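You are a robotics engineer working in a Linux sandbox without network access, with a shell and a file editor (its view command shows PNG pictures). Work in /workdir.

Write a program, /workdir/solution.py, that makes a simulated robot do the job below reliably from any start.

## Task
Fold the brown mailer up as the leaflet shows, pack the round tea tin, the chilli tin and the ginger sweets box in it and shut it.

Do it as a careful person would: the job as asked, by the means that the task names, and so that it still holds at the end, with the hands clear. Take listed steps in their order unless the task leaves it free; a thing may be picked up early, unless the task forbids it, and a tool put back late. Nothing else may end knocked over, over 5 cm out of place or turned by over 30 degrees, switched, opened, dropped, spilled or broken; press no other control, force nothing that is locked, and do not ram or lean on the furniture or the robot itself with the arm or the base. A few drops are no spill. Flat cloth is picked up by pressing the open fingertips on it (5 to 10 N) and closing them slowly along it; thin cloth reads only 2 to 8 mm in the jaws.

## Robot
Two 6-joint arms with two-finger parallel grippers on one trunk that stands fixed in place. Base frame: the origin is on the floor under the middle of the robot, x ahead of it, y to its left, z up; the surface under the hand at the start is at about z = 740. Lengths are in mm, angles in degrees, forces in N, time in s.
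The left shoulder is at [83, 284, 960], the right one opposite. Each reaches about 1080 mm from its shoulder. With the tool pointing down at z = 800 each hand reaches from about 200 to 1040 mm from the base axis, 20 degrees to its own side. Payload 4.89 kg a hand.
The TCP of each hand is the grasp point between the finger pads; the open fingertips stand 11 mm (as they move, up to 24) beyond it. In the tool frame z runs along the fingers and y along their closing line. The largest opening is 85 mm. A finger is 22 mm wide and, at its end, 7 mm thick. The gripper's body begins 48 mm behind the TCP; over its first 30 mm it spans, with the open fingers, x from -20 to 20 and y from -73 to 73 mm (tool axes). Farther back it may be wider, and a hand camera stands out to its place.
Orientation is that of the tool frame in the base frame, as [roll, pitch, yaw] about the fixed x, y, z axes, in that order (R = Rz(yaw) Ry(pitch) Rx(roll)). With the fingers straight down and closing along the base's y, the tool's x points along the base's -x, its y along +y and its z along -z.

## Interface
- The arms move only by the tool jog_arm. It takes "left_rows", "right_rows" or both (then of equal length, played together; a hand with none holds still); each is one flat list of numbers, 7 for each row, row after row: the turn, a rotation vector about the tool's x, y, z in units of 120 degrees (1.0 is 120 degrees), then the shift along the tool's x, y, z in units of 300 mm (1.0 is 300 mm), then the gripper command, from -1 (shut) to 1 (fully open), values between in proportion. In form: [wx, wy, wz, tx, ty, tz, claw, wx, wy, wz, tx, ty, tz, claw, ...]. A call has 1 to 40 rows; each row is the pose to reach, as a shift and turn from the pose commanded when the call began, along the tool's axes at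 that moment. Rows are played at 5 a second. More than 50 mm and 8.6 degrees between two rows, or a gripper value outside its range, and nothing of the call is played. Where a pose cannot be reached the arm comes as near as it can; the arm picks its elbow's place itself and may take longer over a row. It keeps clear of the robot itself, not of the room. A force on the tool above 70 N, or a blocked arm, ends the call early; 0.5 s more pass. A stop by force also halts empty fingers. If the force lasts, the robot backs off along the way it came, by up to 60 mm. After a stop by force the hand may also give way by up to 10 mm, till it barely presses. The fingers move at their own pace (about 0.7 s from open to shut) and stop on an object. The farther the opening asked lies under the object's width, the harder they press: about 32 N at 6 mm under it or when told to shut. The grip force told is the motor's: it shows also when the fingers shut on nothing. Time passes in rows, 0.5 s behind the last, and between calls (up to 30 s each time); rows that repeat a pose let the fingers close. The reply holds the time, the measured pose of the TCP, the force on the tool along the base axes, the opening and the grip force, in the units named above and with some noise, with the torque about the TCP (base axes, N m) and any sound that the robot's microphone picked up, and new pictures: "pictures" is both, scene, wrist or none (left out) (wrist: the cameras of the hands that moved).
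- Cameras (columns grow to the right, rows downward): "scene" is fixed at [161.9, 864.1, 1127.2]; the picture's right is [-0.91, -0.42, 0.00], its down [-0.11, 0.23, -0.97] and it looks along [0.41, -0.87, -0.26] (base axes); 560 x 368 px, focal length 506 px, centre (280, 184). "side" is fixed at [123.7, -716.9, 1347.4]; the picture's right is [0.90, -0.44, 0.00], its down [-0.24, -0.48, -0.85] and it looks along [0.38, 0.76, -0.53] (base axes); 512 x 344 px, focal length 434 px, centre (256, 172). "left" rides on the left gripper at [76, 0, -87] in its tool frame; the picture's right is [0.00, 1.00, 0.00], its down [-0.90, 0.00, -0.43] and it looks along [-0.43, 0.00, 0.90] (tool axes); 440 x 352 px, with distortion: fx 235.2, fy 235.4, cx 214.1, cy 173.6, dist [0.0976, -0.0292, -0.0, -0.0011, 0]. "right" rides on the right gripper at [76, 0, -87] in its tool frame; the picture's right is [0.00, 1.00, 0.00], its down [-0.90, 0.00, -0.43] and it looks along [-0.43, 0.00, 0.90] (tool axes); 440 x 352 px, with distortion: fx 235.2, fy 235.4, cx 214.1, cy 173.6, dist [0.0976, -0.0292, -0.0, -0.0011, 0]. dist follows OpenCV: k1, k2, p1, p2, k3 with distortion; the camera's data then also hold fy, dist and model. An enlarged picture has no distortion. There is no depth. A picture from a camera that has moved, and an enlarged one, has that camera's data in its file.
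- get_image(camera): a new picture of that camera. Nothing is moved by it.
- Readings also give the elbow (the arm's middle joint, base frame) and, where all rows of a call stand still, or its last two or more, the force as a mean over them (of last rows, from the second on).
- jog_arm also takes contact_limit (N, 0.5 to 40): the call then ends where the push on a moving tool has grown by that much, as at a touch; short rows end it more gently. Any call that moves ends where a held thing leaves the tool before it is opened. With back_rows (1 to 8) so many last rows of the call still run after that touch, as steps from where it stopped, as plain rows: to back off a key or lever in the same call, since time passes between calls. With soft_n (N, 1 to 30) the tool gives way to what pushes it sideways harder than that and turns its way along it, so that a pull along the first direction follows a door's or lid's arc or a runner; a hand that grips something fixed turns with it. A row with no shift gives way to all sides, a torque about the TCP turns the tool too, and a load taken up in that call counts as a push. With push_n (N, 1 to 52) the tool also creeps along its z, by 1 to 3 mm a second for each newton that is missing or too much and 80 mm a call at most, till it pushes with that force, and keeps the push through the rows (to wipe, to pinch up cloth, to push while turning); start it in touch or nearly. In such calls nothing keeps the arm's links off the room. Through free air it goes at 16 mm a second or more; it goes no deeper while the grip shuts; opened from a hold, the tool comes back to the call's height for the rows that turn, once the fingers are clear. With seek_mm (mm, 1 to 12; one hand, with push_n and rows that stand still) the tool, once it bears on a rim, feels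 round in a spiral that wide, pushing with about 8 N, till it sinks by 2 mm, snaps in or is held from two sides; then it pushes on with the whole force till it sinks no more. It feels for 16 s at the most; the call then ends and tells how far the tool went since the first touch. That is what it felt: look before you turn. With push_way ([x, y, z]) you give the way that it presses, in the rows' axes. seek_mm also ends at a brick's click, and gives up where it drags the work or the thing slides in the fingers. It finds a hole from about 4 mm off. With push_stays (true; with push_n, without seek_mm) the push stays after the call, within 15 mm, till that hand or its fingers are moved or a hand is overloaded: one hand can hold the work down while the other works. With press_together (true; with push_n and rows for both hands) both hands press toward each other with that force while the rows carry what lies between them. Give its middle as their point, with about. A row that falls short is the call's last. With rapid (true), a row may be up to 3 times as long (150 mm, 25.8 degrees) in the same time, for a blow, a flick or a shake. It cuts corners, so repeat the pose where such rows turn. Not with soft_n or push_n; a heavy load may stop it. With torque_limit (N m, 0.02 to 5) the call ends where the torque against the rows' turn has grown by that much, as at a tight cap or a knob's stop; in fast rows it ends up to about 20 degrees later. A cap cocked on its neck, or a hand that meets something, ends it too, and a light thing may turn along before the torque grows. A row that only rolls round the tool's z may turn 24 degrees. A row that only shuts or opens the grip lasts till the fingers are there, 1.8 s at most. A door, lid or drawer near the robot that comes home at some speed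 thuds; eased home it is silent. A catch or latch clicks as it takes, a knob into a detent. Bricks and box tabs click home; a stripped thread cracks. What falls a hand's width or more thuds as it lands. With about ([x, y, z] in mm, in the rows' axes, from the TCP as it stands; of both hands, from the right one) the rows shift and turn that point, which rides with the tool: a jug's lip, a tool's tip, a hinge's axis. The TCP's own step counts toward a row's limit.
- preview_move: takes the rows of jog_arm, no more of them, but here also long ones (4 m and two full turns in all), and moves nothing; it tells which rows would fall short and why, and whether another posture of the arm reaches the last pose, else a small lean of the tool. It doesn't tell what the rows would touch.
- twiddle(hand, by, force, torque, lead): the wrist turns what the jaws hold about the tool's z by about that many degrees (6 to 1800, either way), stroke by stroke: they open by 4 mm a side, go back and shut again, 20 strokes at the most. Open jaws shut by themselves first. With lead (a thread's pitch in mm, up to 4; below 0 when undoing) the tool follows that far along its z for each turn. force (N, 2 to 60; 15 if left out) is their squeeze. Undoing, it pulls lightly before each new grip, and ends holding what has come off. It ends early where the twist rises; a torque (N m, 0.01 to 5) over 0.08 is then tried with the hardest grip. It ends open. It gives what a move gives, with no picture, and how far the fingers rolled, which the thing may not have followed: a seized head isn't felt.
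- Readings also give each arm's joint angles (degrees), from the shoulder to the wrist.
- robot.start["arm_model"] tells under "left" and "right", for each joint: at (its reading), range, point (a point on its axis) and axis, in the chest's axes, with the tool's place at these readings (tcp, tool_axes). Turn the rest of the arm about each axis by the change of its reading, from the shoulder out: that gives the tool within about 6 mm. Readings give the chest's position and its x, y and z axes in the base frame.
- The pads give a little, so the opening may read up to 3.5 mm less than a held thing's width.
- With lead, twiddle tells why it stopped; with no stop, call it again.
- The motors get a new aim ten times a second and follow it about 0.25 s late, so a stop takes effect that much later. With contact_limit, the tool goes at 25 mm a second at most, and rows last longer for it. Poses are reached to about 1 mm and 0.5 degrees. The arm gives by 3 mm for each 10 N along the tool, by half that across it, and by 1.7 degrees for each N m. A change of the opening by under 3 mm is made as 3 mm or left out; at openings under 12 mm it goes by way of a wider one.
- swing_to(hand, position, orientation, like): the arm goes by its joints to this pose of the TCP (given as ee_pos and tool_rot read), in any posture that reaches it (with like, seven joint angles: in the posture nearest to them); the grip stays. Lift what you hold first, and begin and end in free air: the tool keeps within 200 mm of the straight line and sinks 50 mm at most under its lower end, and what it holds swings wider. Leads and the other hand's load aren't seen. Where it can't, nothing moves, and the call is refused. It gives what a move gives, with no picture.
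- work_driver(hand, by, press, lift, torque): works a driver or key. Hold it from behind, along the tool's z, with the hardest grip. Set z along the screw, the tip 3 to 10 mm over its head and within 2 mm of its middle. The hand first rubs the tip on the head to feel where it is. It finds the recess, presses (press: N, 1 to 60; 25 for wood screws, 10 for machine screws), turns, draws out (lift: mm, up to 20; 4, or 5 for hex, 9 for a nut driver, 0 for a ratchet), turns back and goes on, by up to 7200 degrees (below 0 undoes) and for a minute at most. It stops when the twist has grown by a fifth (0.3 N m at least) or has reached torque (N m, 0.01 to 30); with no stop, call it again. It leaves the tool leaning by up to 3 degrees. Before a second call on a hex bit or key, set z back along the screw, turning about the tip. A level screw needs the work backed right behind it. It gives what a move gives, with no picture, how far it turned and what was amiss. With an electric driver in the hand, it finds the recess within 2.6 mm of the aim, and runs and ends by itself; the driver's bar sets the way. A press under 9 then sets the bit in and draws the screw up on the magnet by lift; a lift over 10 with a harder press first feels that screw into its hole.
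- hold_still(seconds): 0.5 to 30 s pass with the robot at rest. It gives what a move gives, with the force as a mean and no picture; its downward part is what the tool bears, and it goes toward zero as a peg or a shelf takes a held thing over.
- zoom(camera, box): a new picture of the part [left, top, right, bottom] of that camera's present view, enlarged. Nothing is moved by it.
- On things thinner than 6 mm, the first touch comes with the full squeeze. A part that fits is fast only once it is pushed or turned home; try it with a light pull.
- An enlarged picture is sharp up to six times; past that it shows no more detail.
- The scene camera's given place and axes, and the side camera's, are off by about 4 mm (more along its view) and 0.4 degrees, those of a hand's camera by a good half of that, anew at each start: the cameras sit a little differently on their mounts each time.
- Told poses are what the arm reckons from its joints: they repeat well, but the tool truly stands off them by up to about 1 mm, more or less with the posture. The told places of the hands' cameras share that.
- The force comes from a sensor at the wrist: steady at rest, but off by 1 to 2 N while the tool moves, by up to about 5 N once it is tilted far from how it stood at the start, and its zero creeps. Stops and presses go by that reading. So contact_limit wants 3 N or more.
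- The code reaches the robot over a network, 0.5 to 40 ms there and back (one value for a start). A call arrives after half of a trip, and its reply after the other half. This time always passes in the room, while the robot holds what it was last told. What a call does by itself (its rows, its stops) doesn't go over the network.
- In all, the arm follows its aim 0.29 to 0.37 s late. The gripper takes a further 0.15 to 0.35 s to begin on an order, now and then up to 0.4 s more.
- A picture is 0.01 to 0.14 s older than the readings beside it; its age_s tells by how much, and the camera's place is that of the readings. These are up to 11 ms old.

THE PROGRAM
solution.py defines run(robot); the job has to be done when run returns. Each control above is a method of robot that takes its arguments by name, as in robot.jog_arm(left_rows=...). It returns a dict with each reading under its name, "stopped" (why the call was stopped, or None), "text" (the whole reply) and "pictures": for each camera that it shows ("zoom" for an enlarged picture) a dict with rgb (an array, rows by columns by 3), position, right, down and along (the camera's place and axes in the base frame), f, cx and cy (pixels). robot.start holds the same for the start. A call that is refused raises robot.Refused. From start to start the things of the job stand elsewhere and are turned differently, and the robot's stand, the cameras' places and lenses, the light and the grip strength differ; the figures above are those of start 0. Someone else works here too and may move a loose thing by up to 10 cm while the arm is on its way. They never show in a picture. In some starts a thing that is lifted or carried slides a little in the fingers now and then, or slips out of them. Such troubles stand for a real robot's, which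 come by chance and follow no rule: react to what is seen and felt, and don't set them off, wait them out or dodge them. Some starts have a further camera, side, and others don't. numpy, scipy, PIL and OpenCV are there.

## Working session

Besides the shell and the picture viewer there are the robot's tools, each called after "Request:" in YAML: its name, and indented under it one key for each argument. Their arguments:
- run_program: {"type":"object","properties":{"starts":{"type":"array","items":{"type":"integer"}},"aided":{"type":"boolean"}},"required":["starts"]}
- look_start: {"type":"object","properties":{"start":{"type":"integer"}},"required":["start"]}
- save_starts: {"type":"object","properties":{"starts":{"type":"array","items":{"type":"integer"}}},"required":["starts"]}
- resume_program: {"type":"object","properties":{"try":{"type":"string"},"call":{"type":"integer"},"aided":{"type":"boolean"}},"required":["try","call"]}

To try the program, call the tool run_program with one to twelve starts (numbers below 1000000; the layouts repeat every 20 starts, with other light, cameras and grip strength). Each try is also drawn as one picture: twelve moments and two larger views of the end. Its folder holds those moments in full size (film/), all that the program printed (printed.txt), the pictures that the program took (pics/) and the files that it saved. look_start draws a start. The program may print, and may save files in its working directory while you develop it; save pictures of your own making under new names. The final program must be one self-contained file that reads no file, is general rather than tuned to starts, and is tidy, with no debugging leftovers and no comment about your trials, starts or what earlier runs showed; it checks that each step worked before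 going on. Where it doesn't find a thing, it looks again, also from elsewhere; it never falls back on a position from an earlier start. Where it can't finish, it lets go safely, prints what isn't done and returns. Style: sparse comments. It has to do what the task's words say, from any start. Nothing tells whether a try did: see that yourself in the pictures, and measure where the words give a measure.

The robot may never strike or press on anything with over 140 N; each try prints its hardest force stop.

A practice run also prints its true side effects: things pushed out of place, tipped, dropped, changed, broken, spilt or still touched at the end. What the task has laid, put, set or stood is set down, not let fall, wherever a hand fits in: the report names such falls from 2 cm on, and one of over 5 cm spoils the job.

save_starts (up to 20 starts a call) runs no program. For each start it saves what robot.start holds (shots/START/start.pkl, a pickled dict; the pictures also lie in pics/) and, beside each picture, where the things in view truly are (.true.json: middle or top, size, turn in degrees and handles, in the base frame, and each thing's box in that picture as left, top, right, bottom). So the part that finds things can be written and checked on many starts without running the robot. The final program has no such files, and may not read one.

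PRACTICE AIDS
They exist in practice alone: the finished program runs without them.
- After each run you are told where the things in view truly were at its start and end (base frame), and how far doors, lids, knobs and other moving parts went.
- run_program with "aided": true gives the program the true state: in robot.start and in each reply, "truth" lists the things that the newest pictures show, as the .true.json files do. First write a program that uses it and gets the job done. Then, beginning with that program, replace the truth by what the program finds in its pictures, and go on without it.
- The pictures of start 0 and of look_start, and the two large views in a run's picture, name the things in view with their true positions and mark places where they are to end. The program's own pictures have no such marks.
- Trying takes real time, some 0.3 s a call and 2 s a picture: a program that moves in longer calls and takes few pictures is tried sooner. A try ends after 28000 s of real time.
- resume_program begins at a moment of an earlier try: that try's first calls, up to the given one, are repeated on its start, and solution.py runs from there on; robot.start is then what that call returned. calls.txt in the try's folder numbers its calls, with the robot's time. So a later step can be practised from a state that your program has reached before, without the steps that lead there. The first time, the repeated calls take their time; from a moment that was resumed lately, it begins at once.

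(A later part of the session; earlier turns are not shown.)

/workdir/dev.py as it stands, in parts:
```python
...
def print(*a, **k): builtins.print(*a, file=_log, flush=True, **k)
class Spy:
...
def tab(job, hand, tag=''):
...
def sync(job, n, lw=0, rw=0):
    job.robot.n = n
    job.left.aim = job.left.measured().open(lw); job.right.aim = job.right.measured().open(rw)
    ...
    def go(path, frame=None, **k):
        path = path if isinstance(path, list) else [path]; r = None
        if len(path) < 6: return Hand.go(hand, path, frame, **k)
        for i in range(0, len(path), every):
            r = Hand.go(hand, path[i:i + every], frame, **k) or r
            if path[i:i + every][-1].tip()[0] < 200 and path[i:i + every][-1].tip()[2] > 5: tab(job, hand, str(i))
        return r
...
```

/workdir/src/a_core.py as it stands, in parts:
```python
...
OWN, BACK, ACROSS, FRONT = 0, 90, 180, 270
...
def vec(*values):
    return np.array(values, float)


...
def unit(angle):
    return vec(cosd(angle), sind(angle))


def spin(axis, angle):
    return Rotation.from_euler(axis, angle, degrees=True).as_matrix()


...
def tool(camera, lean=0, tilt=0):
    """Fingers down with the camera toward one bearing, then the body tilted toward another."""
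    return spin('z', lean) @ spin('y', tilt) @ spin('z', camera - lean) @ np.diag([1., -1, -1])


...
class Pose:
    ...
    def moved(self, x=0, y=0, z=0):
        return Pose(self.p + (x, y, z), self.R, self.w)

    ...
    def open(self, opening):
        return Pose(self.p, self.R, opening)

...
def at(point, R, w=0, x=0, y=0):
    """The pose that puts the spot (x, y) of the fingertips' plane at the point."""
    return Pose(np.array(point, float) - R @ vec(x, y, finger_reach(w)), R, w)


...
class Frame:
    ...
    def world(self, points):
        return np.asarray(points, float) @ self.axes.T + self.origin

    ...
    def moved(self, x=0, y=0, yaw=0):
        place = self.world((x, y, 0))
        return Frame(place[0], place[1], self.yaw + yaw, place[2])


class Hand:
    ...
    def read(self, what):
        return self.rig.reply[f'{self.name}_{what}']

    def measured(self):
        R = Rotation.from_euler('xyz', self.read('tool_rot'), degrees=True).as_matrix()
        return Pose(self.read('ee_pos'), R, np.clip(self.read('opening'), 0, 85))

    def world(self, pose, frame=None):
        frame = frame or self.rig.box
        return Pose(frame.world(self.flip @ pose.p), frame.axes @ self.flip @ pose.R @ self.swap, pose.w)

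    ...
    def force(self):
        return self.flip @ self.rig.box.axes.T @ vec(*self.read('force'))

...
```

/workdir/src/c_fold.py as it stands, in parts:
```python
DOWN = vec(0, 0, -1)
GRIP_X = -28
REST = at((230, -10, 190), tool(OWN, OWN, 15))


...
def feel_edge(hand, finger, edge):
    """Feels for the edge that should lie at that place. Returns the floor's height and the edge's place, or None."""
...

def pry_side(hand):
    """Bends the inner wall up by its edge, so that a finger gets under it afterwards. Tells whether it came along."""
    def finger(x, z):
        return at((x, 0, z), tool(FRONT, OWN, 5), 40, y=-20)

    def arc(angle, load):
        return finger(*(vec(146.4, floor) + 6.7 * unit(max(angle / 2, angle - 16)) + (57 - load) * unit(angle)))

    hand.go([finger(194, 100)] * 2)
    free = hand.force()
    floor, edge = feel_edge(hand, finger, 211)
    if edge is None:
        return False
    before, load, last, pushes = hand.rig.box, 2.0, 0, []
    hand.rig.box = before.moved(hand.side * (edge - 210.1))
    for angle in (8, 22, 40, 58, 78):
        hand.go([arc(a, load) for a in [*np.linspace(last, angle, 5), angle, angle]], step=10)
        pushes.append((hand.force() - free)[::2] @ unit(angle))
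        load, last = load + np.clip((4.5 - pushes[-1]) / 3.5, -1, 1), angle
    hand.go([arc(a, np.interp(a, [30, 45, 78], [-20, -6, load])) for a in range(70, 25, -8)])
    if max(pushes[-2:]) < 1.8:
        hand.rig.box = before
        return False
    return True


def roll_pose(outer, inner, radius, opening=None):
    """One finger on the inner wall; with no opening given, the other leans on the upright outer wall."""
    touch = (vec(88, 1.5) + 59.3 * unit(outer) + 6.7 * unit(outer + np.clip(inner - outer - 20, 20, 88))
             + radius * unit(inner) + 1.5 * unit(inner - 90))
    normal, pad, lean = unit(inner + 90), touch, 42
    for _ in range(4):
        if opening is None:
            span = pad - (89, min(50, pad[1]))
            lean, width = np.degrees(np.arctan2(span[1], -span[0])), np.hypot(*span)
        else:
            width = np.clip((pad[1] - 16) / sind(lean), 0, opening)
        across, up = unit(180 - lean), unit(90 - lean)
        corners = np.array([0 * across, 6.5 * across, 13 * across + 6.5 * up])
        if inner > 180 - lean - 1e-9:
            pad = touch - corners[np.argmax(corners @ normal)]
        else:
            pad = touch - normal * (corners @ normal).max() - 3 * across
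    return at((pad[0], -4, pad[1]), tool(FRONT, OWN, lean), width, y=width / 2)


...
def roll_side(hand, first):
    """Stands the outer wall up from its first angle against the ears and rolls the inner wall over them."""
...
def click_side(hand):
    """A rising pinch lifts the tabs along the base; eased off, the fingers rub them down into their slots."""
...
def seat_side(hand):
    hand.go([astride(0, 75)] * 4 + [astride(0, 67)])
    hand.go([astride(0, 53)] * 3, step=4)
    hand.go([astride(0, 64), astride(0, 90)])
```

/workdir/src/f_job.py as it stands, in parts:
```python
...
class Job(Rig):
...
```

```bash
cd /workdir && ls runs | tail -20 && ls runs/091_start200 runs/091_start200/film runs/091_start200/pics | head -100 && wc -l runs/091_start200/calls.txt && tail -70 runs/091_start200/calls.txt | cut -c1-220; cat dev.py; cat exp_main.py; cat B
```

```text
089_start202
089_start203
089_start204
089_start205
089_start206
089_start207
089_start208
089_start209
090_start200
091_start200
091_start210
091_start211
091_start212
091_start213
091_start214
091_start215
091_start216
091_start217
091_start218
091_start219
runs/091_start200:
calls.txt
film
film.png
pics
printed.txt
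solution.py

runs/091_start200/film:
00_0s.png
01_30s.png
02_50s.png
03_72s.png
04_102s.png
05_121s.png
06_155s.png
07_213s.png
08_287s.png
09_359s.png
10_435s.png
11_516s.png

runs/091_start200/pics:
000_left.json
000_left.png
000_right.json
000_right.png
000_scene.json
000_scene.png
000_side.json
000_side.png
006_right.json
006_right.png
008_right.json
008_right.png
011_right.json
011_right.png
015_left.json
015_left.png
017_left.json
017_left.png
020_left.json
020_left.png
022_left.json
022_left.png
025_left.json
025_left.png
038_left.json
038_left.png
054_right.json
054_right.png
069_right.json
069_right.png
074_right.json
074_right.png
119_right.json
119_right.png
132_left.json
132_left.png
141_left.json
141_left.png
153_right.json
153_right.png
161_right.json
161_right.png
193 runs/091_start200/calls.txt
124 392.1 s jog_arm
125 396.2 s jog_arm
126 397.6 s jog_arm
127 397.6 s get_image
128 406.3 s jog_arm
129 411.8 s jog_arm
130 413.6 s jog_arm
131 415.0 s jog_arm
132 416.3 s jog_arm
133 417.5 s jog_arm
134 418.8 s jog_arm
135 420.0 s jog_arm
136 421.5 s jog_arm
137 422.9 s jog_arm
138 424.2 s jog_arm
139 425.4 s jog_arm
140 426.6 s jog_arm
141 427.9 s jog_arm
142 429.1 s jog_arm
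143 431.2 s jog_arm
144 433.2 s jog_arm
145 435.3 s jog_arm
146 437.4 s jog_arm
147 439.4 s jog_arm
148 441.2 s jog_arm
149 442.7 s jog_arm
150 443.9 s jog_arm
151 445.2 s jog_arm
152 446.4 s jog_arm
153 447.7 s jog_arm
154 448.9 s jog_arm
155 450.4 s jog_arm
156 451.8 s jog_arm
157 453.1 s jog_arm
158 454.3 s jog_arm
159 455.6 s jog_arm
160 456.8 s jog_arm
161 458.1 s jog_arm
162 460.1 s jog_arm
163 462.1 s jog_arm
164 464.2 s jog_arm
165 466.2 s jog_arm
166 468.3 s jog_arm
167 470.1 s jog_arm
168 471.6 s jog_arm
169 473.7 s jog_arm
170 475.0 s jog_arm
171 476.2 s jog_arm
172 477.5 s jog_arm
173 478.7 s jog_arm
174 480.2 s jog_arm
175 481.6 s jog_arm
176 482.9 s jog_arm
177 484.1 s jog_arm
178 485.4 s jog_arm
179 486.6 s jog_arm
180 487.9 s jog_arm
181 489.1 s jog_arm
182 490.7 s jog_arm
183 491.9 s jog_arm
184 493.4 s jog_arm
185 495.5 s jog_arm
186 497.5 s jog_arm
187 499.6 s jog_arm
188 501.6 s jog_arm
189 503.4 s jog_arm
190 506.3 s jog_arm
191 509.1 s jog_arm
192 511.4 s jog_arm
193 515.6 s jog_arm
# development hooks: logging, truth snaps, resume
import builtins, pickle, os, traceback, functools
from PIL import Image
np.set_printoptions(precision=1, suppress=True, linewidth=200, formatter={'float': lambda x: '%.1f' % x})
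_log = open('log.txt', 'a')
def print(*a, **k): builtins.print(*a, file=_log, flush=True, **k)
class Spy:
    def __init__(s, robot): s._r = robot; s.start = dict(robot.start); s.start.setdefault('arm_model', {'left': {'point': [[60, 420, 0]]}, 'right': {'point': [[60, -420, 0]]}}); s.Refused = robot.Refused; s.n = 0; s.truth = {}; s.job = None; s.last = {}
    def __getattr__(s, k):
        f = getattr(s._r, k)
        def g(**kw):
            r = f(**kw); s.n += 1; s.last = {t['name']: t for t in r.get('truth', [])} if r.get('pictures') else {}
            s.truth.update(s.last)
            extra = [l for l in r['text'].split('\n') if l and not l.startswith(('time', 'left_', 'right_', 'chest', 'left joints', 'right joints', 'stops so far'))]
            if k in ('jog_arm', 'hold_still') and extra and 'as was asked' not in r['text']: print('  [%d]' % s.n, str(extra)[:230])
            return r
        return g
def fr(f): return '(%.1f,%.1f,%.1f)' % (*f.origin[:2], f.yaw)
def show(job, tag='', hands='lr'):
    print('[%d] %s' % (job.robot.n, tag), *['| %s %s F%s w%.0f' % (h.name[0], h.real().tip(), h.force(), h.read('opening')) for h in (job.left, job.right) if h.name[0] in hands])
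def delta(job, force=False):
    o = []; seen = job.__dict__.setdefault('seen', {})
    for k, t in sorted(job.robot.last.items()):
        if 'now' in t and k.startswith('brown'):
            if abs(t['now'] - seen.get(k, 0)) > 2.5: o.append('%s %.0f' % (k[13:].replace('right ', 'R').replace('left ', 'L').replace(' wall', '').replace('wall ', ''), t['now'])); seen[k] = t['now']
        elif k == 'brown mailer':
            v = np.r_[job.box.local(t['centre'])[:2], wrap(t['yaw'] - job.box.yaw, 180), t['tilt']]
            if force or abs(v - seen.get(k, 99)).max() > 1.2: o.insert(0, 'box%s' % v); seen[k] = v
    return ', '.join(o)
def snap(job, tag, p=(0, 0, 50), size=380, cam='scene'):
    if not SNAP: return
    c = job.fixed[cam if cam in job.fixed else 'scene']; cam = cam if cam in job.fixed else 'scene'; d = job.box.world(p) - c['position']; z = d @ c['along']
    u, v = c['f'] * d @ c['right'] / z + c['cx'], c['f'] * d @ c['down'] / z + c['cy']
    Ht, Wd = c['rgb'].shape[:2]; a = min(Wd / 2, c['f'] * size / z / 2); b = a * Ht / Wd
    u = min(max(u, a), Wd - a); v = min(max(v, b), Ht - b)
    r = job.robot.zoom(camera=cam, box=[int(u - a), int(v - b), int(u + a), int(v + b)]); os.makedirs('s', exist_ok=True)
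    Image.fromarray(r['pictures']['zoom']['rgb']).save('s/%03d_%s.png' % (job.robot.n, tag))
    print('   <%d %s>' % (job.robot.n, tag), delta(job))
def keep(job, tag):
    d = {k: v for k, v in job.__dict__.items() if k not in ('robot', 'reply', 'left', 'right', 'goods', 'tea', 'chilli', 'ginger')}
    flat = lambda v: ('F', v.origin, v.yaw) if isinstance(v, Frame) else ('P', v.__dict__) if isinstance(v, Plan) else ('V', v)
    pickle.dump(dict(n=job.robot.n, d={k: flat(v) for k, v in d.items()}, aim=[(h.aim.p, h.aim.R, h.aim.w) for h in (job.left, job.right)], goods=[flat(g.frame) for g in job.goods]), open('mark_%s.pkl' % tag, 'wb'))
def load(job, run, tag):
    import glob
    s = pickle.load(open(glob.glob('/workdir/runs/%s*/mark_%s.pkl' % (run, tag))[0], 'rb'))
    def un(v):
        if v[0] == 'F': return Frame(*v[1][:2], v[2], v[1][2])
        if v[0] == 'P': p = Plan.__new__(Plan); p.__dict__.update(v[1]); return p
        return v[1]
    job.__dict__.update({k: un(v) for k, v in s['d'].items()}); job.robot.n = s['n']
    for h, a in zip((job.left, job.right), s['aim']): h.aim = Pose(*a)
    for g, v in zip(job.goods, s['goods']): g.frame = un(v)
def watch(name, picture=True):
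    f = globals()[name]
    @functools.wraps(f)
    def g(hand, *a, **k):
        r = f(hand, *a, **k); job = hand.rig
        show(job, '%s %s%s' % (name, hand.name[0], '' if r is None else ' -> %s' % (np.round(r, 1) if isinstance(r, float) else r)), hand.name[0])
        if picture: snap(job, name + hand.name[0])
        return r
    globals()[name] = g
_feel, _fit, _spot, _locate = Hand.feel, fit_mailer, Job.spot, Job.locate
def feel(s, start, way, **k): r = _feel(s, start, way, **k); print('   feel', way, r and round(r, 1)); return r
def fit_mailer(views, fixes, folds, frame, calibrate=False):
    f, sh = _fit(views, fixes, folds, frame, calibrate)
    if calibrate or sh > 0.5: print('   fit', fr(f), 'share %.2f' % sh, np.round(fixes[views[0].camera], 2).tolist() if calibrate else '')
    return f, sh
def spot(s, good, views):
    floor = s.folds == TRAY; r = _spot(s, good, views); t = s.robot.truth.get(good.name)
    print('   spot', good.name[:6], r and fr(good.frame), 'err %s' % (good.frame.origin[:2] - t['centre'][:2]) if r and t else '', 'in box %s' % s.box.local(good.frame.origin)[:2] if floor and r else ''); return r
def locate(s, hand, folds):
    was = s.box; v = _locate(s, hand, folds); print('   locate moved', was.local(s.box.origin)[:2], '%.1f' % (s.box.yaw - was.yaw), delta(s, True)); return v
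Hand.feel, Job.spot, Job.locate = feel, spot, locate
def play(robot, first=None, last=None, resume=None, job=None):
    if job is None: job = Job(Spy(robot)); job.fixed = {k: p for k, p in robot.start.get('pictures', {}).items() if k in ('scene', 'side')}
    if resume: load(job, *resume)
    steps = job.steps(); names = [s.__name__ for s in steps]
    try:
        for step in steps[names.index(first) if first else 0:names.index(last) + 1 if last else None]:
            keep(job, step.__name__); print('-- %s n=%d t=%.0f' % (step.__name__, job.robot.n, job.reply['time'])); step()
            if step.__name__ == 'survey': print('   box', fr(job.box), 'station', fr(job.station))
        keep(job, 'end'); print('-- end n=%d t=%.0f' % (job.robot.n, job.reply['time']))
    except Exception:
        print(traceback.format_exc()[-600:]); show(job, 'FAIL'); globals()['SNAP'] = True; snap(job, 'fail', size=600); snap(job, 'fail', size=600, cam='side')
    return job
SNAP = True
def begin(robot, resume):
    job = Job(Spy(robot)); job.fixed = {k: p for k, p in robot.start.get('pictures', {}).items() if k in ('scene', 'side')}
    load(job, *resume); return job
def truebox(job):
    r = job.robot.zoom(camera='scene', box=[200, 100, 560, 330]); t = job.robot.truth['brown mailer']
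    return Frame(*t['centre'][:2], job.box.yaw + wrap(t['yaw'] - job.box.yaw, 180))
def TRACE(hand, tag, p=(0, 0, 50), size=380): show(hand.rig, tag, hand.name[0]); snap(hand.rig, tag, p, size)
def angles(job, *names):
    job.robot.zoom(camera='scene', box=[100, 60, 560, 368]); T = job.robot.last
    if 'side' in job.fixed and any('brown mailer ' + n not in T for n in names): job.robot.zoom(camera='side', box=[0, 0, 512, 344]); T = dict(job.robot.last, **T)
    b = T.get('brown mailer'); o = 'box%s ' % job.box.local(b['centre'])[:2] if b else ''
    return o + ' '.join('%s %.1f' % (n, T['brown mailer ' + n]['now']) for n in names if 'brown mailer ' + n in T)
def tab(job, hand, tag=''):
    s = hand.name; T = {}
    need = ['brown mailer %s %s' % (s, n) for n in ('outer wall', 'wall top', 'inner wall')]
    for cam in ('scene', 'side', hand.name, job.other(hand).name):
        if cam == 'side' and 'side' not in job.fixed or all(n in T for n in need): continue
        job.robot.get_image(camera=cam); T.update(job.robot.last)
    T = dict(job.robot.truth, **T); o, t, i = [T[n]['now'] for n in need]
    p = vec(88, 1.5) + 59.3 * unit(o) + 6.7 * unit(o + t) + 59.7 * unit(o + t + i)
    b = T['brown mailer']
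    print('%-14s o %.1f t %.1f i %.1f tab %s' % (tag, o, t, i, p), 'tip', hand.real().tip(), 'F', hand.force(), 'w %.1f' % hand.read('opening'), 'box', job.box.local(b['centre'])[:2] * (hand.side, 1), 'tilt', b['tilt'], 'clicks', job.clicks)
def sync(job, n, lw=0, rw=0):
    job.robot.n = n
    job.left.aim = job.left.measured().open(lw); job.right.aim = job.right.measured().open(rw)
def traced(job, hand, every=3):
    """splits every long go into pieces and prints the side's angles"""
    def go(path, frame=None, **k):
        path = path if isinstance(path, list) else [path]; r = None
        if len(path) < 6: return Hand.go(hand, path, frame, **k)
        for i in range(0, len(path), every):
            r = Hand.go(hand, path[i:i + every], frame, **k) or r
            if path[i:i + every][-1].tip()[0] < 200 and path[i:i + every][-1].tip()[2] > 5: tab(job, hand, str(i))
        return r
    hand.go = go
_fold_in = Job.fold_in
def stands_out(s, hand, spots):
    view = s.view(hand, REST); px = view.project(s.box.world(spots @ hand.flip), s.fixes[hand.name])
    c, t = view.sample(view.card, px, 0).mean(), view.sample(view.table, px, 0).mean()
    print('   stands_out %s card %.2f table %.2f inside %d' % (hand.name[0], c, t, view.inside(px).all()))
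    im = view.picture['rgb'].copy()
    for u, v in px / 2: cv2.circle(im, (int(u), int(v)), 1, (255, 0, 0), -1)
    os.makedirs('s', exist_ok=True); Image.fromarray(im).save('s/%03d_out.png' % s.robot.n)
    return c > 0.5
BEFORE = False
def fold_in(s, hand, name, spots, fold):
    if BEFORE: print('   before', end=''); s.stands_out(hand, spots)
    return _fold_in(s, hand, name, spots, fold)
Job.stands_out, Job.fold_in = stands_out, fold_in
for n in ('push_edge', 'raise_base', 'lay_base', 'slide_to', 'set_walls', 'fold_ear', 'square_walls', 'pry_side', 'roll_side', 'click_side', 'seat_side', 'fold_wing', 'fold_flap', 'tuck_lid'): watch(n)
for n in ('press', 'grasp', 'carry', 'nudge', 'clamp', 'bear_on_wall'): watch(n, False)

#!/bin/bash
# B real | B dev
if [ "$1" = real ]; then cat /workdir/src/*.py > /workdir/solution.py; else cp /workdir/stub.py /workdir/solution.py; fi
```

View /workdir/runs/091_start219/film.png

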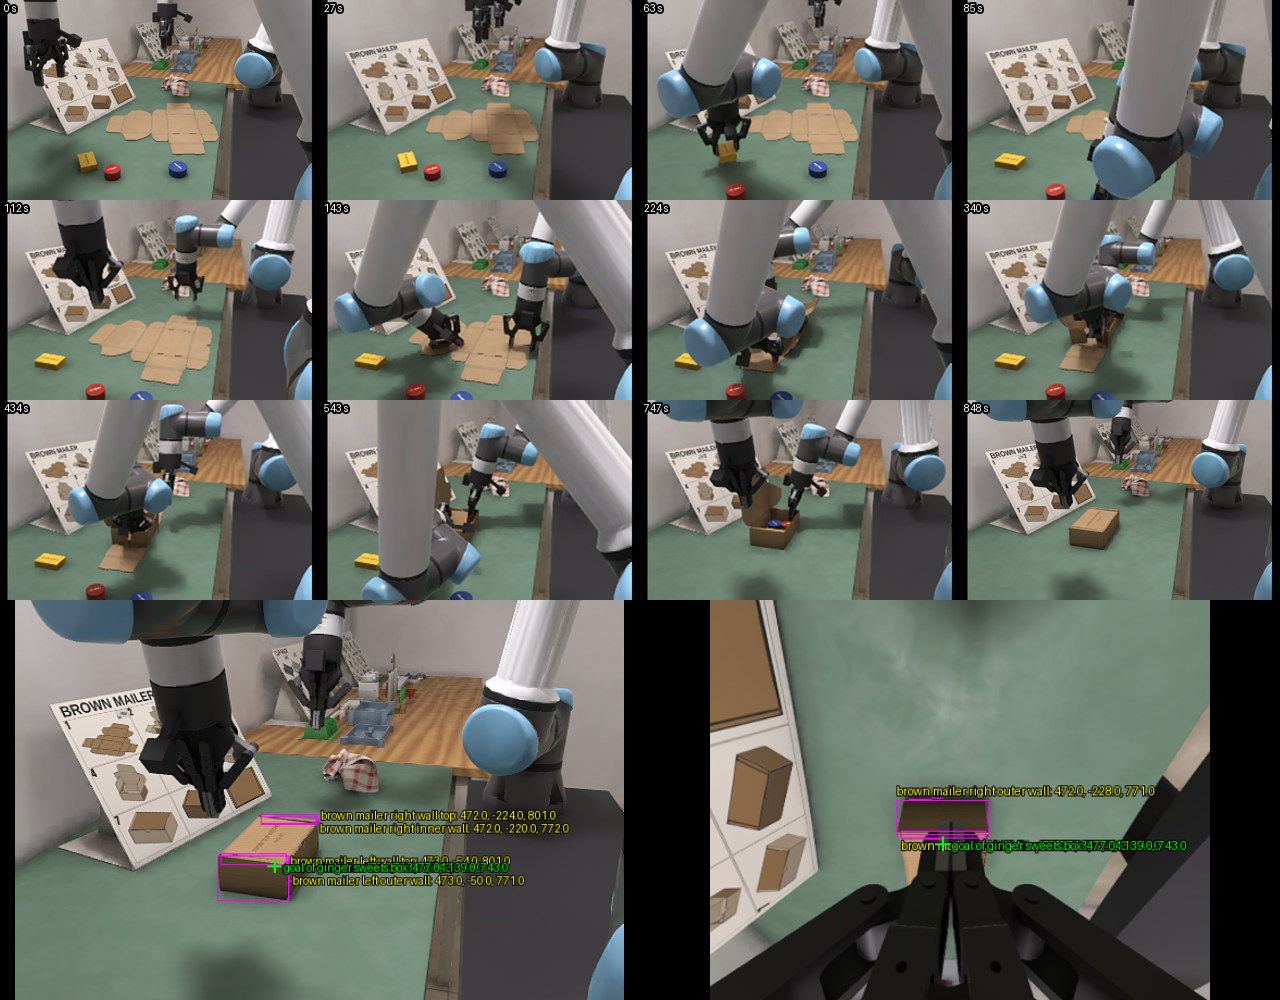

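```bash
cd /workdir && cat stub.py && cat exp_main.py > exp.py && cat >> exp.py <<'EOF'
def main(robot):
    job = Job(Spy(robot)); job.fixed = {}
    sync(job, 130, 0, 40)
    hand = job.right
    want = at((194, 0, 100), tool(FRONT, OWN, 5), 40, y=-20)
    m = hand.measured()
    A = m.R @ want.R.T
    yaw = np.degrees(np.arctan2(A[1, 0], A[0, 0]))
    o = m.p - spin('z', yaw) @ want.p
    job.box = Frame(o[0], o[1], yaw); print(o, yaw)
    job.left.aim = job.left.world(at((50, -9, -8), tool(OWN, OWN, 22), 0, x=11))
    hand.aim = hand.world(want)
    def finger(x, z):
        return at((x, 0, z), tool(FRONT, OWN, 5), 40, y=-20)
    def arc(angle, load):
        return finger(*(vec(146.4, floor) + 6.7 * unit(max(angle / 2, angle - 16)) + (57 - load) * unit(angle)))
    free = hand.force(); print('free', free)
    floor, edge = feel_edge(hand, finger, 211); print(floor, edge)
    before, load, last, pushes = hand.rig.box, 2.0, 0, []
    hand.rig.box = before.moved(hand.side * (edge - 210.1))
    for angle in (8, 22, 40, 58, 78):
        hand.go([arc(a, load) for a in [*np.linspace(last, angle, 5), angle, angle]], step=10)
        pushes.append((hand.force() - free)[::2] @ unit(angle))
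        print(angle, 'load %.2f push %.2f' % (load, pushes[-1]), hand.force() - free)
        tab(job, hand, str(angle))
        load, last = load + np.clip((4.5 - pushes[-1]) / 3.5, -1, 1), angle
    hand.go([arc(a, np.interp(a, [30, 45, 78], [-20, -6, load])) for a in range(70, 25, -8)])
    tab(job, hand, 'end')
EOF
./B dev; cat L
```

```text
def run(robot):
    import glob
    g = {}
    src = ''.join(open(f).read() for f in sorted(glob.glob('/workdir/src/*.py')))
    open('sol.py', 'w').write(src); exec(compile(src, 'sol.py', 'exec'), g)
    for f in ('dev.py', 'exp.py'):
        src = open('/workdir/' + f).read()
        open(f, 'w').write(src)
        exec(compile(src, f, 'exec'), g)
    g['main'](robot)
#!/bin/bash
if [ -n "$1" ]; then d=$(ls -d /workdir/runs/$1*); else d=$(ls -d /workdir/runs/* | tail -1); fi; echo $d; cat $d/log.txt
```

Request:
resume_program:
  try: "091_start200"
  call: 130
  aided: true

```text
start 200: the program ran to its end; ended at 442 s after 24 calls; force stops 0; side effects: parcel is still touched; picture: runs/092_start200/film.png
truly, at the start (base frame, mm): brown mailer middle [385.0, -141.0, 741.0], turned -62.0 degrees; round tea tin middle [375.0, 140.0, 751.0], turned -87.0 degrees; brown mailer inside top [388.0, -139.0, 743.0], turned -62.0 degrees; chilli tin middle [497.0, 220.0, 752.0], turned 73.0 degrees; ginger sweets box middle [599.0, 159.0, 750.0], turned -26.0 degrees; mailer leaflet middle [784.0, -208.0, 873.0], turned -99.0 degrees; brown mailer left lid wing middle [485.0, 24.0, 741.0], turned to 0.0 degrees (shut 90.0, open 0.0); brown mailer tuck flap middle [600.0, -27.0, 741.0], turned to -0.0 degrees (shut 90.0, open 0.0); brown mailer right lid wing middle [578.0, -150.0, 741.0],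 turned to 0.0 degrees (shut 90.0, open 0.0); brown mailer right back ear middle [509.0, -199.0, 741.0], turned to 0.0 degrees (shut 90.0, open 0.0); brown mailer lid middle [531.0, -64.0, 741.0], turned to -0.0 degrees (shut 90.0, open 0.0); brown mailer left back ear middle [406.0, -7.0, 741.0], turned to 0.0 degrees (shut 90.0, open 0.0); brown mailer right inner wall middle [471.0, -303.0, 741.0], turned to 0.0 degrees (shut 90.0, open 0.0); brown mailer right wall top middle [456.0, -275.0, 741.0], turned to 0.0 degrees (shut 90.0, open 0.0); brown mailer right outer wall middle [440.0, -246.0, 741.0], turned to -0.0 degrees (shut 90.0, open 0.0); brown mailer back wall middle [459.0, -102.0, 741.0], turned to -0.0 degrees (shut 90.0, open 0.0)
truly, at the end (base frame, mm): brown mailer middle [487.0, -147.0, 741.0], turned -87.0 degrees; round tea tin middle [410.0, 189.0, 751.0], turned -87.0 degrees; brown mailer inside top [491.0, -146.0, 743.0], turned -87.0 degrees; chilli tin middle [497.0, 220.0, 752.0], turned 73.0 degrees; ginger sweets box middle [641.0, 230.0, 750.0], turned 0.0 degrees; brown mailer left front ear middle [452.0, -64.0, 771.0], turned to 91.4 degrees (shut 90.0, open 0.0); brown mailer left back ear middle [515.0, -60.0, 771.0], turned to 88.8 degrees (shut 90.0, open 0.0); brown mailer right inner wall middle [496.0, -329.0, 750.0], turned to 1.5 degrees (shut 90.0, open 0.0); brown mailer front wall middle [432.0, -149.0, 771.0], turned to 87.4 degrees (shut 90.0, open 0.0); brown mailer left outer wall middle [482.0, -29.0, 742.0], turned to 0.1 degrees (shut 90.0, open 0.0); brown mailer right wall top middle [495.0, -297.0, 743.0], turned to 11.2 degrees (shut 90.0, open 0.0); brown mailer back wall middle [543.0, -144.0, 771.0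], turned to 86.3 degrees (shut 90.0, open 0.0); brown mailer right outer wall middle [493.0, -264.0, 742.0], turned to 0.3 degrees (shut 90.0, open 0.0); brown mailer left wall top middle [480.0, 4.0, 742.0], turned to -0.7 degrees (shut 90.0, open 0.0); brown mailer lid middle [549.0, -144.0, 853.0], turned to -0.8 degrees (shut 90.0, open 0.0); brown mailer left lid wing middle [544.0, -45.0, 853.0], turned to 0.6 degrees (shut 90.0, open 0.0)
truly, parts that move: brown mailer left lid wing turns from 90 (shut) to 0 (open) degrees: 0 at the start, 0 to 0.8 on the way, 0.6 at the end; brown mailer tuck flap turns from 90 (shut) to 0 (open) degrees: -0 at the start, -0 to 0.1 on the way, 0.1 at the end; brown mailer right lid wing turns from 90 (shut) to 0 (open) degrees: 0 at the start, 0 to 0.1 on the way, 0 at the end; brown mailer right back ear turns from 90 (shut) to 0 (open) degrees: 0 at the start, -9 to 148.3 on the way, 88.4 at the end; brown mailer lid turns from 90 (shut) to 0 (open) degrees: -0 at the start, -0.8 to 1.8 on the way, -0.8 at the end; brown mailer left back ear turns from 90 (shut) to 0 (open) degrees: 0 at the start, -21.1 to 149 on the way, 88.8 at the end; brown mailer right inner wall turns from 90 (shut) to 0 (open) degrees: 0 at the start, -0.1 to 16.2 on the way, 1.5 at the end; brown mailer right wall top turns from 90 (shut) to 0 (open) degrees: 0 at the start, 0 to 20.3 on the way, 11.2 at the end
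```

```bash
cd /workdir && ./L; cat runs/092_start200/printed.txt
```

```text
/workdir/runs/092_start200
[484.2 -145.5 740.1] -87.19999999999999
free [-0.7 -0.4 -0.5]
   feel [0.0 0.0 -1.0] 3.8
   feel [-1.0 0.0 0.0] 6.3
0.1553327180441678 211.65849811966342
8 load 2.00 push 6.77 [6.8 0.1 0.2]
8              o 0.2 t 3.5 i 3.4 tab [213.2 9.5] tip [189.3 -0.1 9.9] F [6.1 -0.3 -0.3] w 41.1 box [0.1 2.7] tilt 0 clicks 0
22 load 1.35 push 6.25 [6.4 -0.5 0.9]
22             o 3.1 t 7.6 i 7.5 tab [210.5 24.6] tip [186.4 -0.1 24.1] F [5.7 -0.9 0.4] w 40.8 box [0.1 2.7] tilt 0 clicks 0
40 load 0.85 push 5.52 [5.5 0.3 2.0]
40             o 1.4 t 20.3 i 16.2 tab [200.6 42.1] tip [177.0 -0.2 40.8] F [4.8 -0.0 1.5] w 40.8 box [0.1 2.7] tilt 0 clicks 0
58 load 0.56 push 0.68 [0.8 0.2 0.3]
58             o 0.3 t 11.2 i 1.5 tab [212.0 16.6] tip [161.1 -0.3 53.7] F [0.1 -0.2 -0.2] w 40.1 box [0.1 2.7] tilt 0 clicks 0
78 load 1.56 push 0.35 [0.7 0.7 0.2]
78             o 0.3 t 11.2 i 1.5 tab [212.0 16.6] tip [141.0 -0.7 61.4] F [0.0 0.3 -0.3] w 40.1 box [0.1 2.7] tilt 0 clicks 0
end            o 0.3 t 11.2 i 1.5 tab [212.0 16.6] tip [199.0 -0.4 42.1] F [-0.8 -0.6 0.1] w 40.1 box [0.1 2.7] tilt 0 clicks 0
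```

```bash
cd /workdir && cp -r src src_091 && python3 - <<'EOF'
p='src/c_fold.py'; s=open(p).read()
a=s.index("    hand.go([finger(194, 100)] * 2)\n"); b=s.index("def roll_pose")
s=s[:a]+'''    def swing():
        """Returns the last angle at which the edge still bore on the finger."""
        load, held = 2.0, 0
        for last, angle in zip(PRY_ANGLES, PRY_ANGLES[1:]):
            hand.go([arc(a, load) for a in [*np.linspace(last, angle, 5), angle, angle]], step=10)
            push = (hand.force() - free)[::2] @ unit(angle)
            load, held = load + np.clip((4.5 - push) / 3.5, -1, 1), angle if push > 1.8 else held
        hand.go([arc(a, np.interp(a, [30, 45, 78], [-20, -6, load])) for a in range(70, 25, -8)])
        return held

    hand.go([finger(194, 100)] * 2)
    free = hand.force()
    floor, edge = feel_edge(hand, finger, 211)
    if edge is None:
        return False
    before = hand.rig.box
    hand.rig.box = before.moved(hand.side * (edge - 210.1))
    held = swing()
    if held < 22:
        hand.rig.box = before
        return False
    if held < 58:
        # An edge that slipped off halfway stands clear of the table and so gives a better hold.
        hand.go([arc(0, -10).moved(z=z) for z in (8, 0)], step=15)
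        swing()
    return True


'''+s[b:]
s=s.replace("GRIP_X = -28\n","GRIP_X = -28\nPRY_ANGLES = (0, 8, 22, 40, 58, 78)\n")
open(p,'w').write(s)
EOF
cat exp_main.py > exp.py && cat >> exp.py <<'EOF'
CUT = None
def main(robot):
    job = Job(Spy(robot)); job.fixed = {}
    sync(job, 130, 0, 40)
    hand = job.right
    want = at((194, 0, 100), tool(FRONT, OWN, 5), 40, y=-20)
    m = hand.measured()
    A = m.R @ want.R.T
    yaw = np.degrees(np.arctan2(A[1, 0], A[0, 0]))
    o = m.p - spin('z', yaw) @ want.p
    job.box = Frame(o[0], o[1], yaw); print(o, yaw)
    job.left.aim = job.left.world(at((50, -9, -8), tool(OWN, OWN, 22), 0, x=11))
    hand.aim = hand.world(want)
    def go(path, frame=None, **k):
        r = Hand.go(hand, path, frame, **k)
        if isinstance(path, list) and len(path) in (6, 7): tab(job, hand, str(len(path)))
        return r
    hand.go = go
    globals()['SNAP'] = False
    r = pry_side(hand); tab(job, hand, 'pried')
    del hand.go
    roll_side(hand, 0); tab(job, hand, 'rolled'); click_side(hand); seat_side(hand); tab(job, hand, 'end')
EOF
```

```text
(no output)
```

Request:
resume_program:
  try: "091_start200"
  call: 130
  aided: true

```text
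start 200: the program ran to its end; ended at 471 s after 37 calls; force stops 0; side effects: parcel is still touched; picture: runs/093_start200/film.png
truly, at the start (base frame, mm): brown mailer middle [385.0, -141.0, 741.0], turned -62.0 degrees; round tea tin middle [375.0, 140.0, 751.0], turned -87.0 degrees; brown mailer inside top [388.0, -139.0, 743.0], turned -62.0 degrees; chilli tin middle [497.0, 220.0, 752.0], turned 73.0 degrees; ginger sweets box middle [599.0, 159.0, 750.0], turned -26.0 degrees; mailer leaflet middle [784.0, -208.0, 873.0], turned -99.0 degrees; brown mailer left lid wing middle [485.0, 24.0, 741.0], turned to 0.0 degrees (shut 90.0, open 0.0); brown mailer tuck flap middle [600.0, -27.0, 741.0], turned to -0.0 degrees (shut 90.0, open 0.0); brown mailer right lid wing middle [578.0, -150.0, 741.0], turned to 0.0 degrees (shut 90.0, open 0.0); brown mailer right back ear middle [509.0, -199.0, 741.0], turned to 0.0 degrees (shut 90.0, open 0.0); brown mailer lid middle [531.0, -64.0, 741.0], turned to -0.0 degrees (shut 90.0, open 0.0); brown mailer left back ear middle [406.0, -7.0, 741.0], turned to 0.0 degrees (shut 90.0, open 0.0); brown mailer right inner wall middle [471.0, -303.0, 741.0], turned to 0.0 degrees (shut 90.0, open 0.0); brown mailer right wall top middle [456.0, -275.0, 741.0], turned to 0.0 degrees (shut 90.0, open 0.0); brown mailer right outer wall middle [440.0, -246.0, 741.0], turned to -0.0 degrees (shut 90.0, open 0.0); brown mailer back wall middle [459.0, -102.0, 741.0], turned to -0.0 degrees (shut 90.0, open 0.0)
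truly, at the end (base frame, mm): brown mailer middle [488.0, -147.0, 741.0], turned -87.0 degrees; round tea tin middle [410.0, 189.0, 751.0], turned -87.0 degrees; brown mailer inside top [492.0, -146.0, 743.0], turned -87.0 degrees; chilli tin middle [497.0, 220.0, 752.0], turned 73.0 degrees; ginger sweets box middle [641.0, 230.0, 750.0], turned 0.0 degrees; brown mailer left front ear middle [452.0, -64.0, 770.0], turned to 91.4 degrees (shut 90.0, open 0.0); brown mailer right wall top middle [492.0, -232.0, 801.0], turned to 89.1 degrees (shut 90.0, open 0.0); brown mailer left back ear middle [515.0, -60.0, 770.0], turned to 88.7 degrees (shut 90.0, open 0.0); brown mailer front wall middle [433.0, -149.0, 771.0], turned to 88.0 degrees (shut 90.0, open 0.0); brown mailer right lid wing middle [551.0, -242.0, 853.0], turned to 0.0 degrees (shut 90.0, open 0.0); brown mailer left outer wall middle [482.0, -29.0, 742.0], turned to 0.4 degrees (shut 90.0, open 0.0); brown mailer back wall middle [543.0, -144.0, 771.0], turned to 88.0 degrees (shut 90.0, open 0.0); brown mailer right inner wall middle [492.0, -228.0, 772.0], turned to 90.2 degrees (shut 90.0, open 0.0); brown mailer right outer wall middle [492.0, -235.0, 771.0], turned to 89.5 degrees (shut 90.0, open 0.0); brown mailer right front ear middle [461.0, -233.0, 770.0], turned to 89.4 degrees (shut 90.0, open 0.0); brown mailer right back ear middle [523.0, -230.0, 770.0], turned to 89.4 degrees (shut 90.0, open 0.0)
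truly, parts that move: brown mailer left lid wing turns from 90 (shut) to 0 (open) degrees: 0 at the start, 0 to 0.6 on the way, 0.6 at the end; brown mailer tuck flap turns from 90 (shut) to 0 (open) degrees: -0 at the start, -0 to -0 on the way, -0 at the end; brown mailer right lid wing turns from 90 (shut) to 0 (open) degrees: 0 at the start, 0 to 0 on the way, 0 at the end; brown mailer right back ear turns from 90 (shut) to 0 (open) degrees: 0 at the start, 0 to 90.1 on the way, 89.4 at the end; brown mailer lid turns from 90 (shut) to 0 (open) degrees: -0 at the start, -0.8 to -0 on the way, -0.8 at the end; brown mailer left back ear turns from 90 (shut) to 0 (open) degrees: 0 at the start, 0 to 88.8 on the way, 88.7 at the end; brown mailer right inner wall turns from 90 (shut) to 0 (open) degrees: 0 at the start, -0.1 to 108.6 on the way, 90.2 at the end; brown mailer right wall top turns from 90 (shut) to 0 (open) degrees: 0 at the start, 0 to 98.6 on the way, 89.1 at the end
```

```bash
cd /workdir && ./L
```

```text
/workdir/runs/093_start200
[484.2 -145.5 740.1] -87.19999999999999
   feel [0.0 0.0 -1.0] 3.8
   feel [-1.0 0.0 0.0] 6.4
7              o 0.7 t 3.0 i 2.9 tab [213.3 9.5] tip [189.4 -0.1 9.7] F [5.8 0.3 -0.3] w 40.8 box [0.2 2.7] tilt 0 clicks 0
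7              o 2.5 t 8.1 i 8.1 tab [210.4 24.5] tip [186.2 -0.3 23.9] F [6.3 -1.2 0.5] w 41.1 box [0.2 2.7] tilt 0 clicks 0
7              o 2.3 t 19.2 i 15.7 tab [201.0 42.4] tip [177.4 -0.0 41.1] F [4.9 0.1 1.3] w 40.8 box [0.2 2.7] tilt 0 clicks 0
7              o 0.0 t 38.3 i 16.9 tab [186.6 54.7] tip [162.0 0.2 54.8] F [2.9 -0.3 0.9] w 40.5 box [0.2 3.7] tilt 0 clicks 0
7              o -0.0 t 57.9 i 17.2 tab [166.2 64.9] tip [142.3 -0.0 63.8] F [2.7 -1.5 4.1] w 40.5 box [0.2 3.7] tilt 0 clicks 0
6              o 0.0 t 25.8 i 3.8 tab [205.2 33.9] tip [199.4 -0.1 42.0] F [-0.6 0.0 0.0] w 40.1 box [0.2 3.7] tilt 0 clicks 0
[155] pry_side r -> True | r [199.4 -0.1 42.0] F[-0.6 0.0 0.0] w40
pried          o 0.0 t 25.8 i 3.8 tab [205.2 33.9] tip [199.4 -0.1 42.0] F [-0.6 0.0 0.0] w 40.1 box [0.2 3.7] tilt 0 clicks 0
[158] roll_side r | r [74.6 -4.1 16.4] F[-0.0 -0.5 2.5] w30
rolled         o 90.4 t 98.6 i 55.9 tab [55.6 5.7] tip [74.6 -4.1 16.4] F [-0.0 -0.5 2.5] w 29.6 box [0.2 3.7] tilt 0 clicks 0
  [162] ['heard: click, click']
[163] click_side r | r [84.9 -3.7 74.8] F[-0.4 -0.1 -0.4] w30
[166] seat_side r | r [84.9 -3.9 90.0] F[-0.4 0.1 -0.2] w0
end            o 89.5 t 89.1 i 90.2 tab [80.6 1.3] tip [84.9 -3.9 90.0] F [-0.4 0.1 -0.2] w 0.0 box [0.2 3.7] tilt 0 clicks 2
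```

```bash
cd /workdir && cat > exp_pry.py <<'EOF'
def forced_pry(first):
    s = open('/workdir/src/c_fold.py').read(); s = s[s.index('def pry_side'):s.index('def roll_pose')]
    s = s.replace('def swing():', 'def swing(PRY_ANGLES=PRY_ANGLES):').replace('held = swing()', 'held = min(swing(%s), 40)' % (first,))
    if first[-1] < 58: s = s.replace("        hand.go([arc(a, np.interp(a, [30, 45, 78]", "        if angle < 58: hand.go([arc(angle, -25)] * 2); hand.go([arc(30, -20)] * 6); return held\n        hand.go([arc(a, np.interp(a, [30, 45, 78]")
    exec(s, globals())
def spy_pry(job, hand):
    def go(path, frame=None, **k):
        r = Hand.go(hand, path, frame, **k)
        if isinstance(path, list) and len(path) in (6, 7): tab(job, hand, str(len(path)))
        return r
    hand.go = go
EOF
cat > mk.sh <<'EOF'
cat exp_main.py exp_pry.py > exp.py && cat >> exp.py <<EOT
def main(robot):
    job = Job(Spy(robot)); job.fixed = {}
    sync(job, 130, 0, 40)
    hand = job.right
    want = at((194, 0, 100), tool(FRONT, OWN, 5), 40, y=-20)
    job.box = Frame(484.2, -145.5, -87.2)
    job.left.aim = job.left.world(at((50, -9, -8), tool(OWN, OWN, 22), 0, x=11))
    hand.aim = hand.world(want)
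    globals()['SNAP'] = False
    forced_pry($1); spy_pry(job, hand)
    r = pry_side(hand); tab(job, hand, 'pried')
    del hand.go
    roll_side(hand, 0); tab(job, hand, 'rolled'); click_side(hand); seat_side(hand); tab(job, hand, 'end')
EOT
EOF
bash mk.sh "(0,8,22)"
```

```text
(no output)
```

Request:
resume_program:
  try: "091_start200"
  call: 130
  aided: true

```text
start 200: the program ran to its end; ended at 499 s after 56 calls; force stops 0; side effects: parcel is still touched; picture: runs/094_start200/film.png
truly, at the start (base frame, mm): brown mailer middle [385.0, -141.0, 741.0], turned -62.0 degrees; round tea tin middle [375.0, 140.0, 751.0], turned -87.0 degrees; brown mailer inside top [388.0, -139.0, 743.0], turned -62.0 degrees; chilli tin middle [497.0, 220.0, 752.0], turned 73.0 degrees; ginger sweets box middle [599.0, 159.0, 750.0], turned -26.0 degrees; mailer leaflet middle [784.0, -208.0, 873.0], turned -99.0 degrees; brown mailer left lid wing middle [485.0, 24.0, 741.0], turned to 0.0 degrees (shut 90.0, open 0.0); brown mailer tuck flap middle [600.0, -27.0, 741.0], turned to -0.0 degrees (shut 90.0, open 0.0); brown mailer right lid wing middle [578.0, -150.0, 741.0], turned to 0.0 degrees (shut 90.0, open 0.0); brown mailer right back ear middle [509.0, -199.0, 741.0], turned to 0.0 degrees (shut 90.0, open 0.0); brown mailer lid middle [531.0, -64.0, 741.0], turned to -0.0 degrees (shut 90.0, open 0.0); brown mailer left back ear middle [406.0, -7.0, 741.0], turned to 0.0 degrees (shut 90.0, open 0.0); brown mailer right inner wall middle [471.0, -303.0, 741.0], turned to 0.0 degrees (shut 90.0, open 0.0); brown mailer right wall top middle [456.0, -275.0, 741.0], turned to 0.0 degrees (shut 90.0, open 0.0); brown mailer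 right outer wall middle [440.0, -246.0, 741.0], turned to -0.0 degrees (shut 90.0, open 0.0); brown mailer back wall middle [459.0, -102.0, 741.0], turned to -0.0 degrees (shut 90.0, open 0.0)
truly, at the end (base frame, mm): brown mailer middle [488.0, -122.0, 741.0], turned -87.0 degrees; round tea tin middle [410.0, 189.0, 751.0], turned -87.0 degrees; brown mailer inside top [492.0, -122.0, 743.0], turned -87.0 degrees; chilli tin middle [497.0, 220.0, 752.0], turned 73.0 degrees; ginger sweets box middle [641.0, 230.0, 750.0], turned 0.0 degrees; brown mailer front wall middle [431.0, -125.0, 771.0], turned to 83.7 degrees (shut 90.0, open 0.0); brown mailer left front ear middle [451.0, -39.0, 772.0], turned to 91.0 degrees (shut 90.0, open 0.0); brown mailer back wall middle [546.0, -120.0, 771.0], turned to 81.3 degrees (shut 90.0, open 0.0); brown mailer left back ear middle [519.0, -35.0, 773.0], turned to 88.4 degrees (shut 90.0, open 0.0); brown mailer right inner wall middle [494.0, -260.0, 783.0], turned to 5.6 degrees (shut 90.0, open 0.0); brown mailer right lid wing middle [564.0, -218.0, 852.0], turned to 0.0 degrees (shut 90.0, open 0.0); brown mailer right front ear middle [458.0, -207.0, 772.0], turned to 94.1 degrees (shut 90.0, open 0.0); brown mailer right back ear middle [526.0, -206.0, 773.0], turned to 88.5 degrees (shut 90.0, open 0.0); brown mailer left outer wall middle [483.0, -4.0, 742.0], turned to 0.1 degrees (shut 90.0, open 0.0); brown mailer right wall top middle [494.0, -268.0, 752.0], turned to 93.5 degrees (shut 90.0, open 0.0); brown mailer right outer wall middle [493.0, -240.0, 745.0], turned to 6.7 degrees (shut 90.0, open 0.0)
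truly, parts that move: brown mailer left lid wing turns from 90 (shut) to 0 (open) degrees: 0 at the start, 0 to 0.6 on the way, 0.6 at the end; brown mailer tuck flap turns from 90 (shut) to 0 (open) degrees: -0 at the start, -0 to -0 on the way, -0 at the end; brown mailer right lid wing turns from 90 (shut) to 0 (open) degrees: 0 at the start, 0 to 0 on the way, 0 at the end; brown mailer right back ear turns from 90 (shut) to 0 (open) degrees: 0 at the start, 0 to 109.2 on the way, 88.5 at the end; brown mailer lid turns from 90 (shut) to 0 (open) degrees: -0 at the start, -0.8 to -0 on the way, -0.6 at the end; brown mailer left back ear turns from 90 (shut) to 0 (open) degrees: 0 at the start, 0 to 88.8 on the way, 88.4 at the end; brown mailer right inner wall turns from 90 (shut) to 0 (open) degrees: 0 at the start, -0.1 to 16.7 on the way, 5.6 at the end; brown mailer right wall top turns from 90 (shut) to 0 (open) degrees: 0 at the start, 0 to 156.3 on the way, 93.5 at the end
```

```bash
cd /workdir && ./L; bash mk.sh "(0,8,22,40)"
```

```text
/workdir/runs/094_start200
   feel [0.0 0.0 -1.0] 3.8
   feel [-1.0 0.0 0.0] 6.6
7              o 0.2 t 3.7 i 3.7 tab [213.2 10.1] tip [189.3 -0.1 10.4] F [6.1 0.2 -0.3] w 41.1 box [0.3 2.7] tilt 0 clicks 0
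7              o 1.9 t 8.9 i 8.9 tab [210.1 24.8] tip [186.1 -0.3 24.4] F [6.5 -1.3 0.6] w 41.1 box [0.3 2.7] tilt 0 clicks 0
6              o 0.1 t 0.2 i 0.3 tab [213.7 2.3] tip [199.5 -0.2 42.5] F [0.1 0.1 -0.4] w 40.1 box [0.3 2.7] tilt 0 clicks 0
7              o 1.0 t 3.3 i 3.2 tab [213.2 10.8] tip [189.4 -0.2 10.3] F [6.1 -0.2 -0.1] w 41.1 box [0.3 2.7] tilt 0 clicks 0
7              o 2.4 t 8.9 i 8.7 tab [209.9 25.7] tip [186.3 -0.1 24.6] F [6.4 -1.3 0.4] w 41.1 box [-0.6 3.8] tilt 0 clicks 0
7              o 2.7 t 19.3 i 15.7 tab [200.7 43.3] tip [177.7 0.1 41.2] F [5.1 0.5 0.9] w 40.8 box [-0.6 3.8] tilt 0 clicks 0
7              o 0.3 t 11.9 i 1.3 tab [211.9 17.2] tip [161.5 -0.1 54.4] F [-0.1 -0.2 -0.1] w 40.1 box [-0.6 3.8] tilt 0 clicks 0
7              o 0.3 t 12.0 i 1.3 tab [211.9 17.3] tip [141.5 -0.1 62.1] F [-0.2 -0.1 -0.2] w 40.1 box [-0.6 3.8] tilt 0 clicks 0
6              o 0.3 t 12.0 i 1.3 tab [211.9 17.3] tip [199.5 -0.1 42.3] F [-0.9 -0.2 -0.2] w 40.1 box [-0.6 3.8] tilt 0 clicks 0
pried          o 0.3 t 12.0 i 1.3 tab [211.9 17.3] tip [199.5 -0.1 42.3] F [-0.9 -0.2 -0.2] w 40.1 box [-0.6 3.8] tilt 0 clicks 0
[166] roll_side r | r [71.6 -0.8 30.1] F[-8.2 -0.7 34.3] w38
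rolled         o -0.1 t 133.3 i 9.6 tab [95.2 42.4] tip [71.6 -0.8 30.1] F [-8.2 -0.7 34.3] w 38.1 box [-26.6 5.0] tilt 0 clicks 0
  [168] ['stopped in row 8 (right hand): the held thing left the tool; the commanded pose is now the measured one']
[182] click_side r | r [85.0 -4.3 74.7] F[-0.1 0.0 -0.7] w30
[185] seat_side r | r [85.3 -4.2 90.1] F[-0.7 -0.2 -0.1] w0
end            o 6.7 t 93.5 i 5.6 tab [129.5 72.5] tip [85.3 -4.2 90.1] F [-0.7 -0.2 -0.1] w 0.0 box [-24.6 4.9] tilt 0 clicks 0
```

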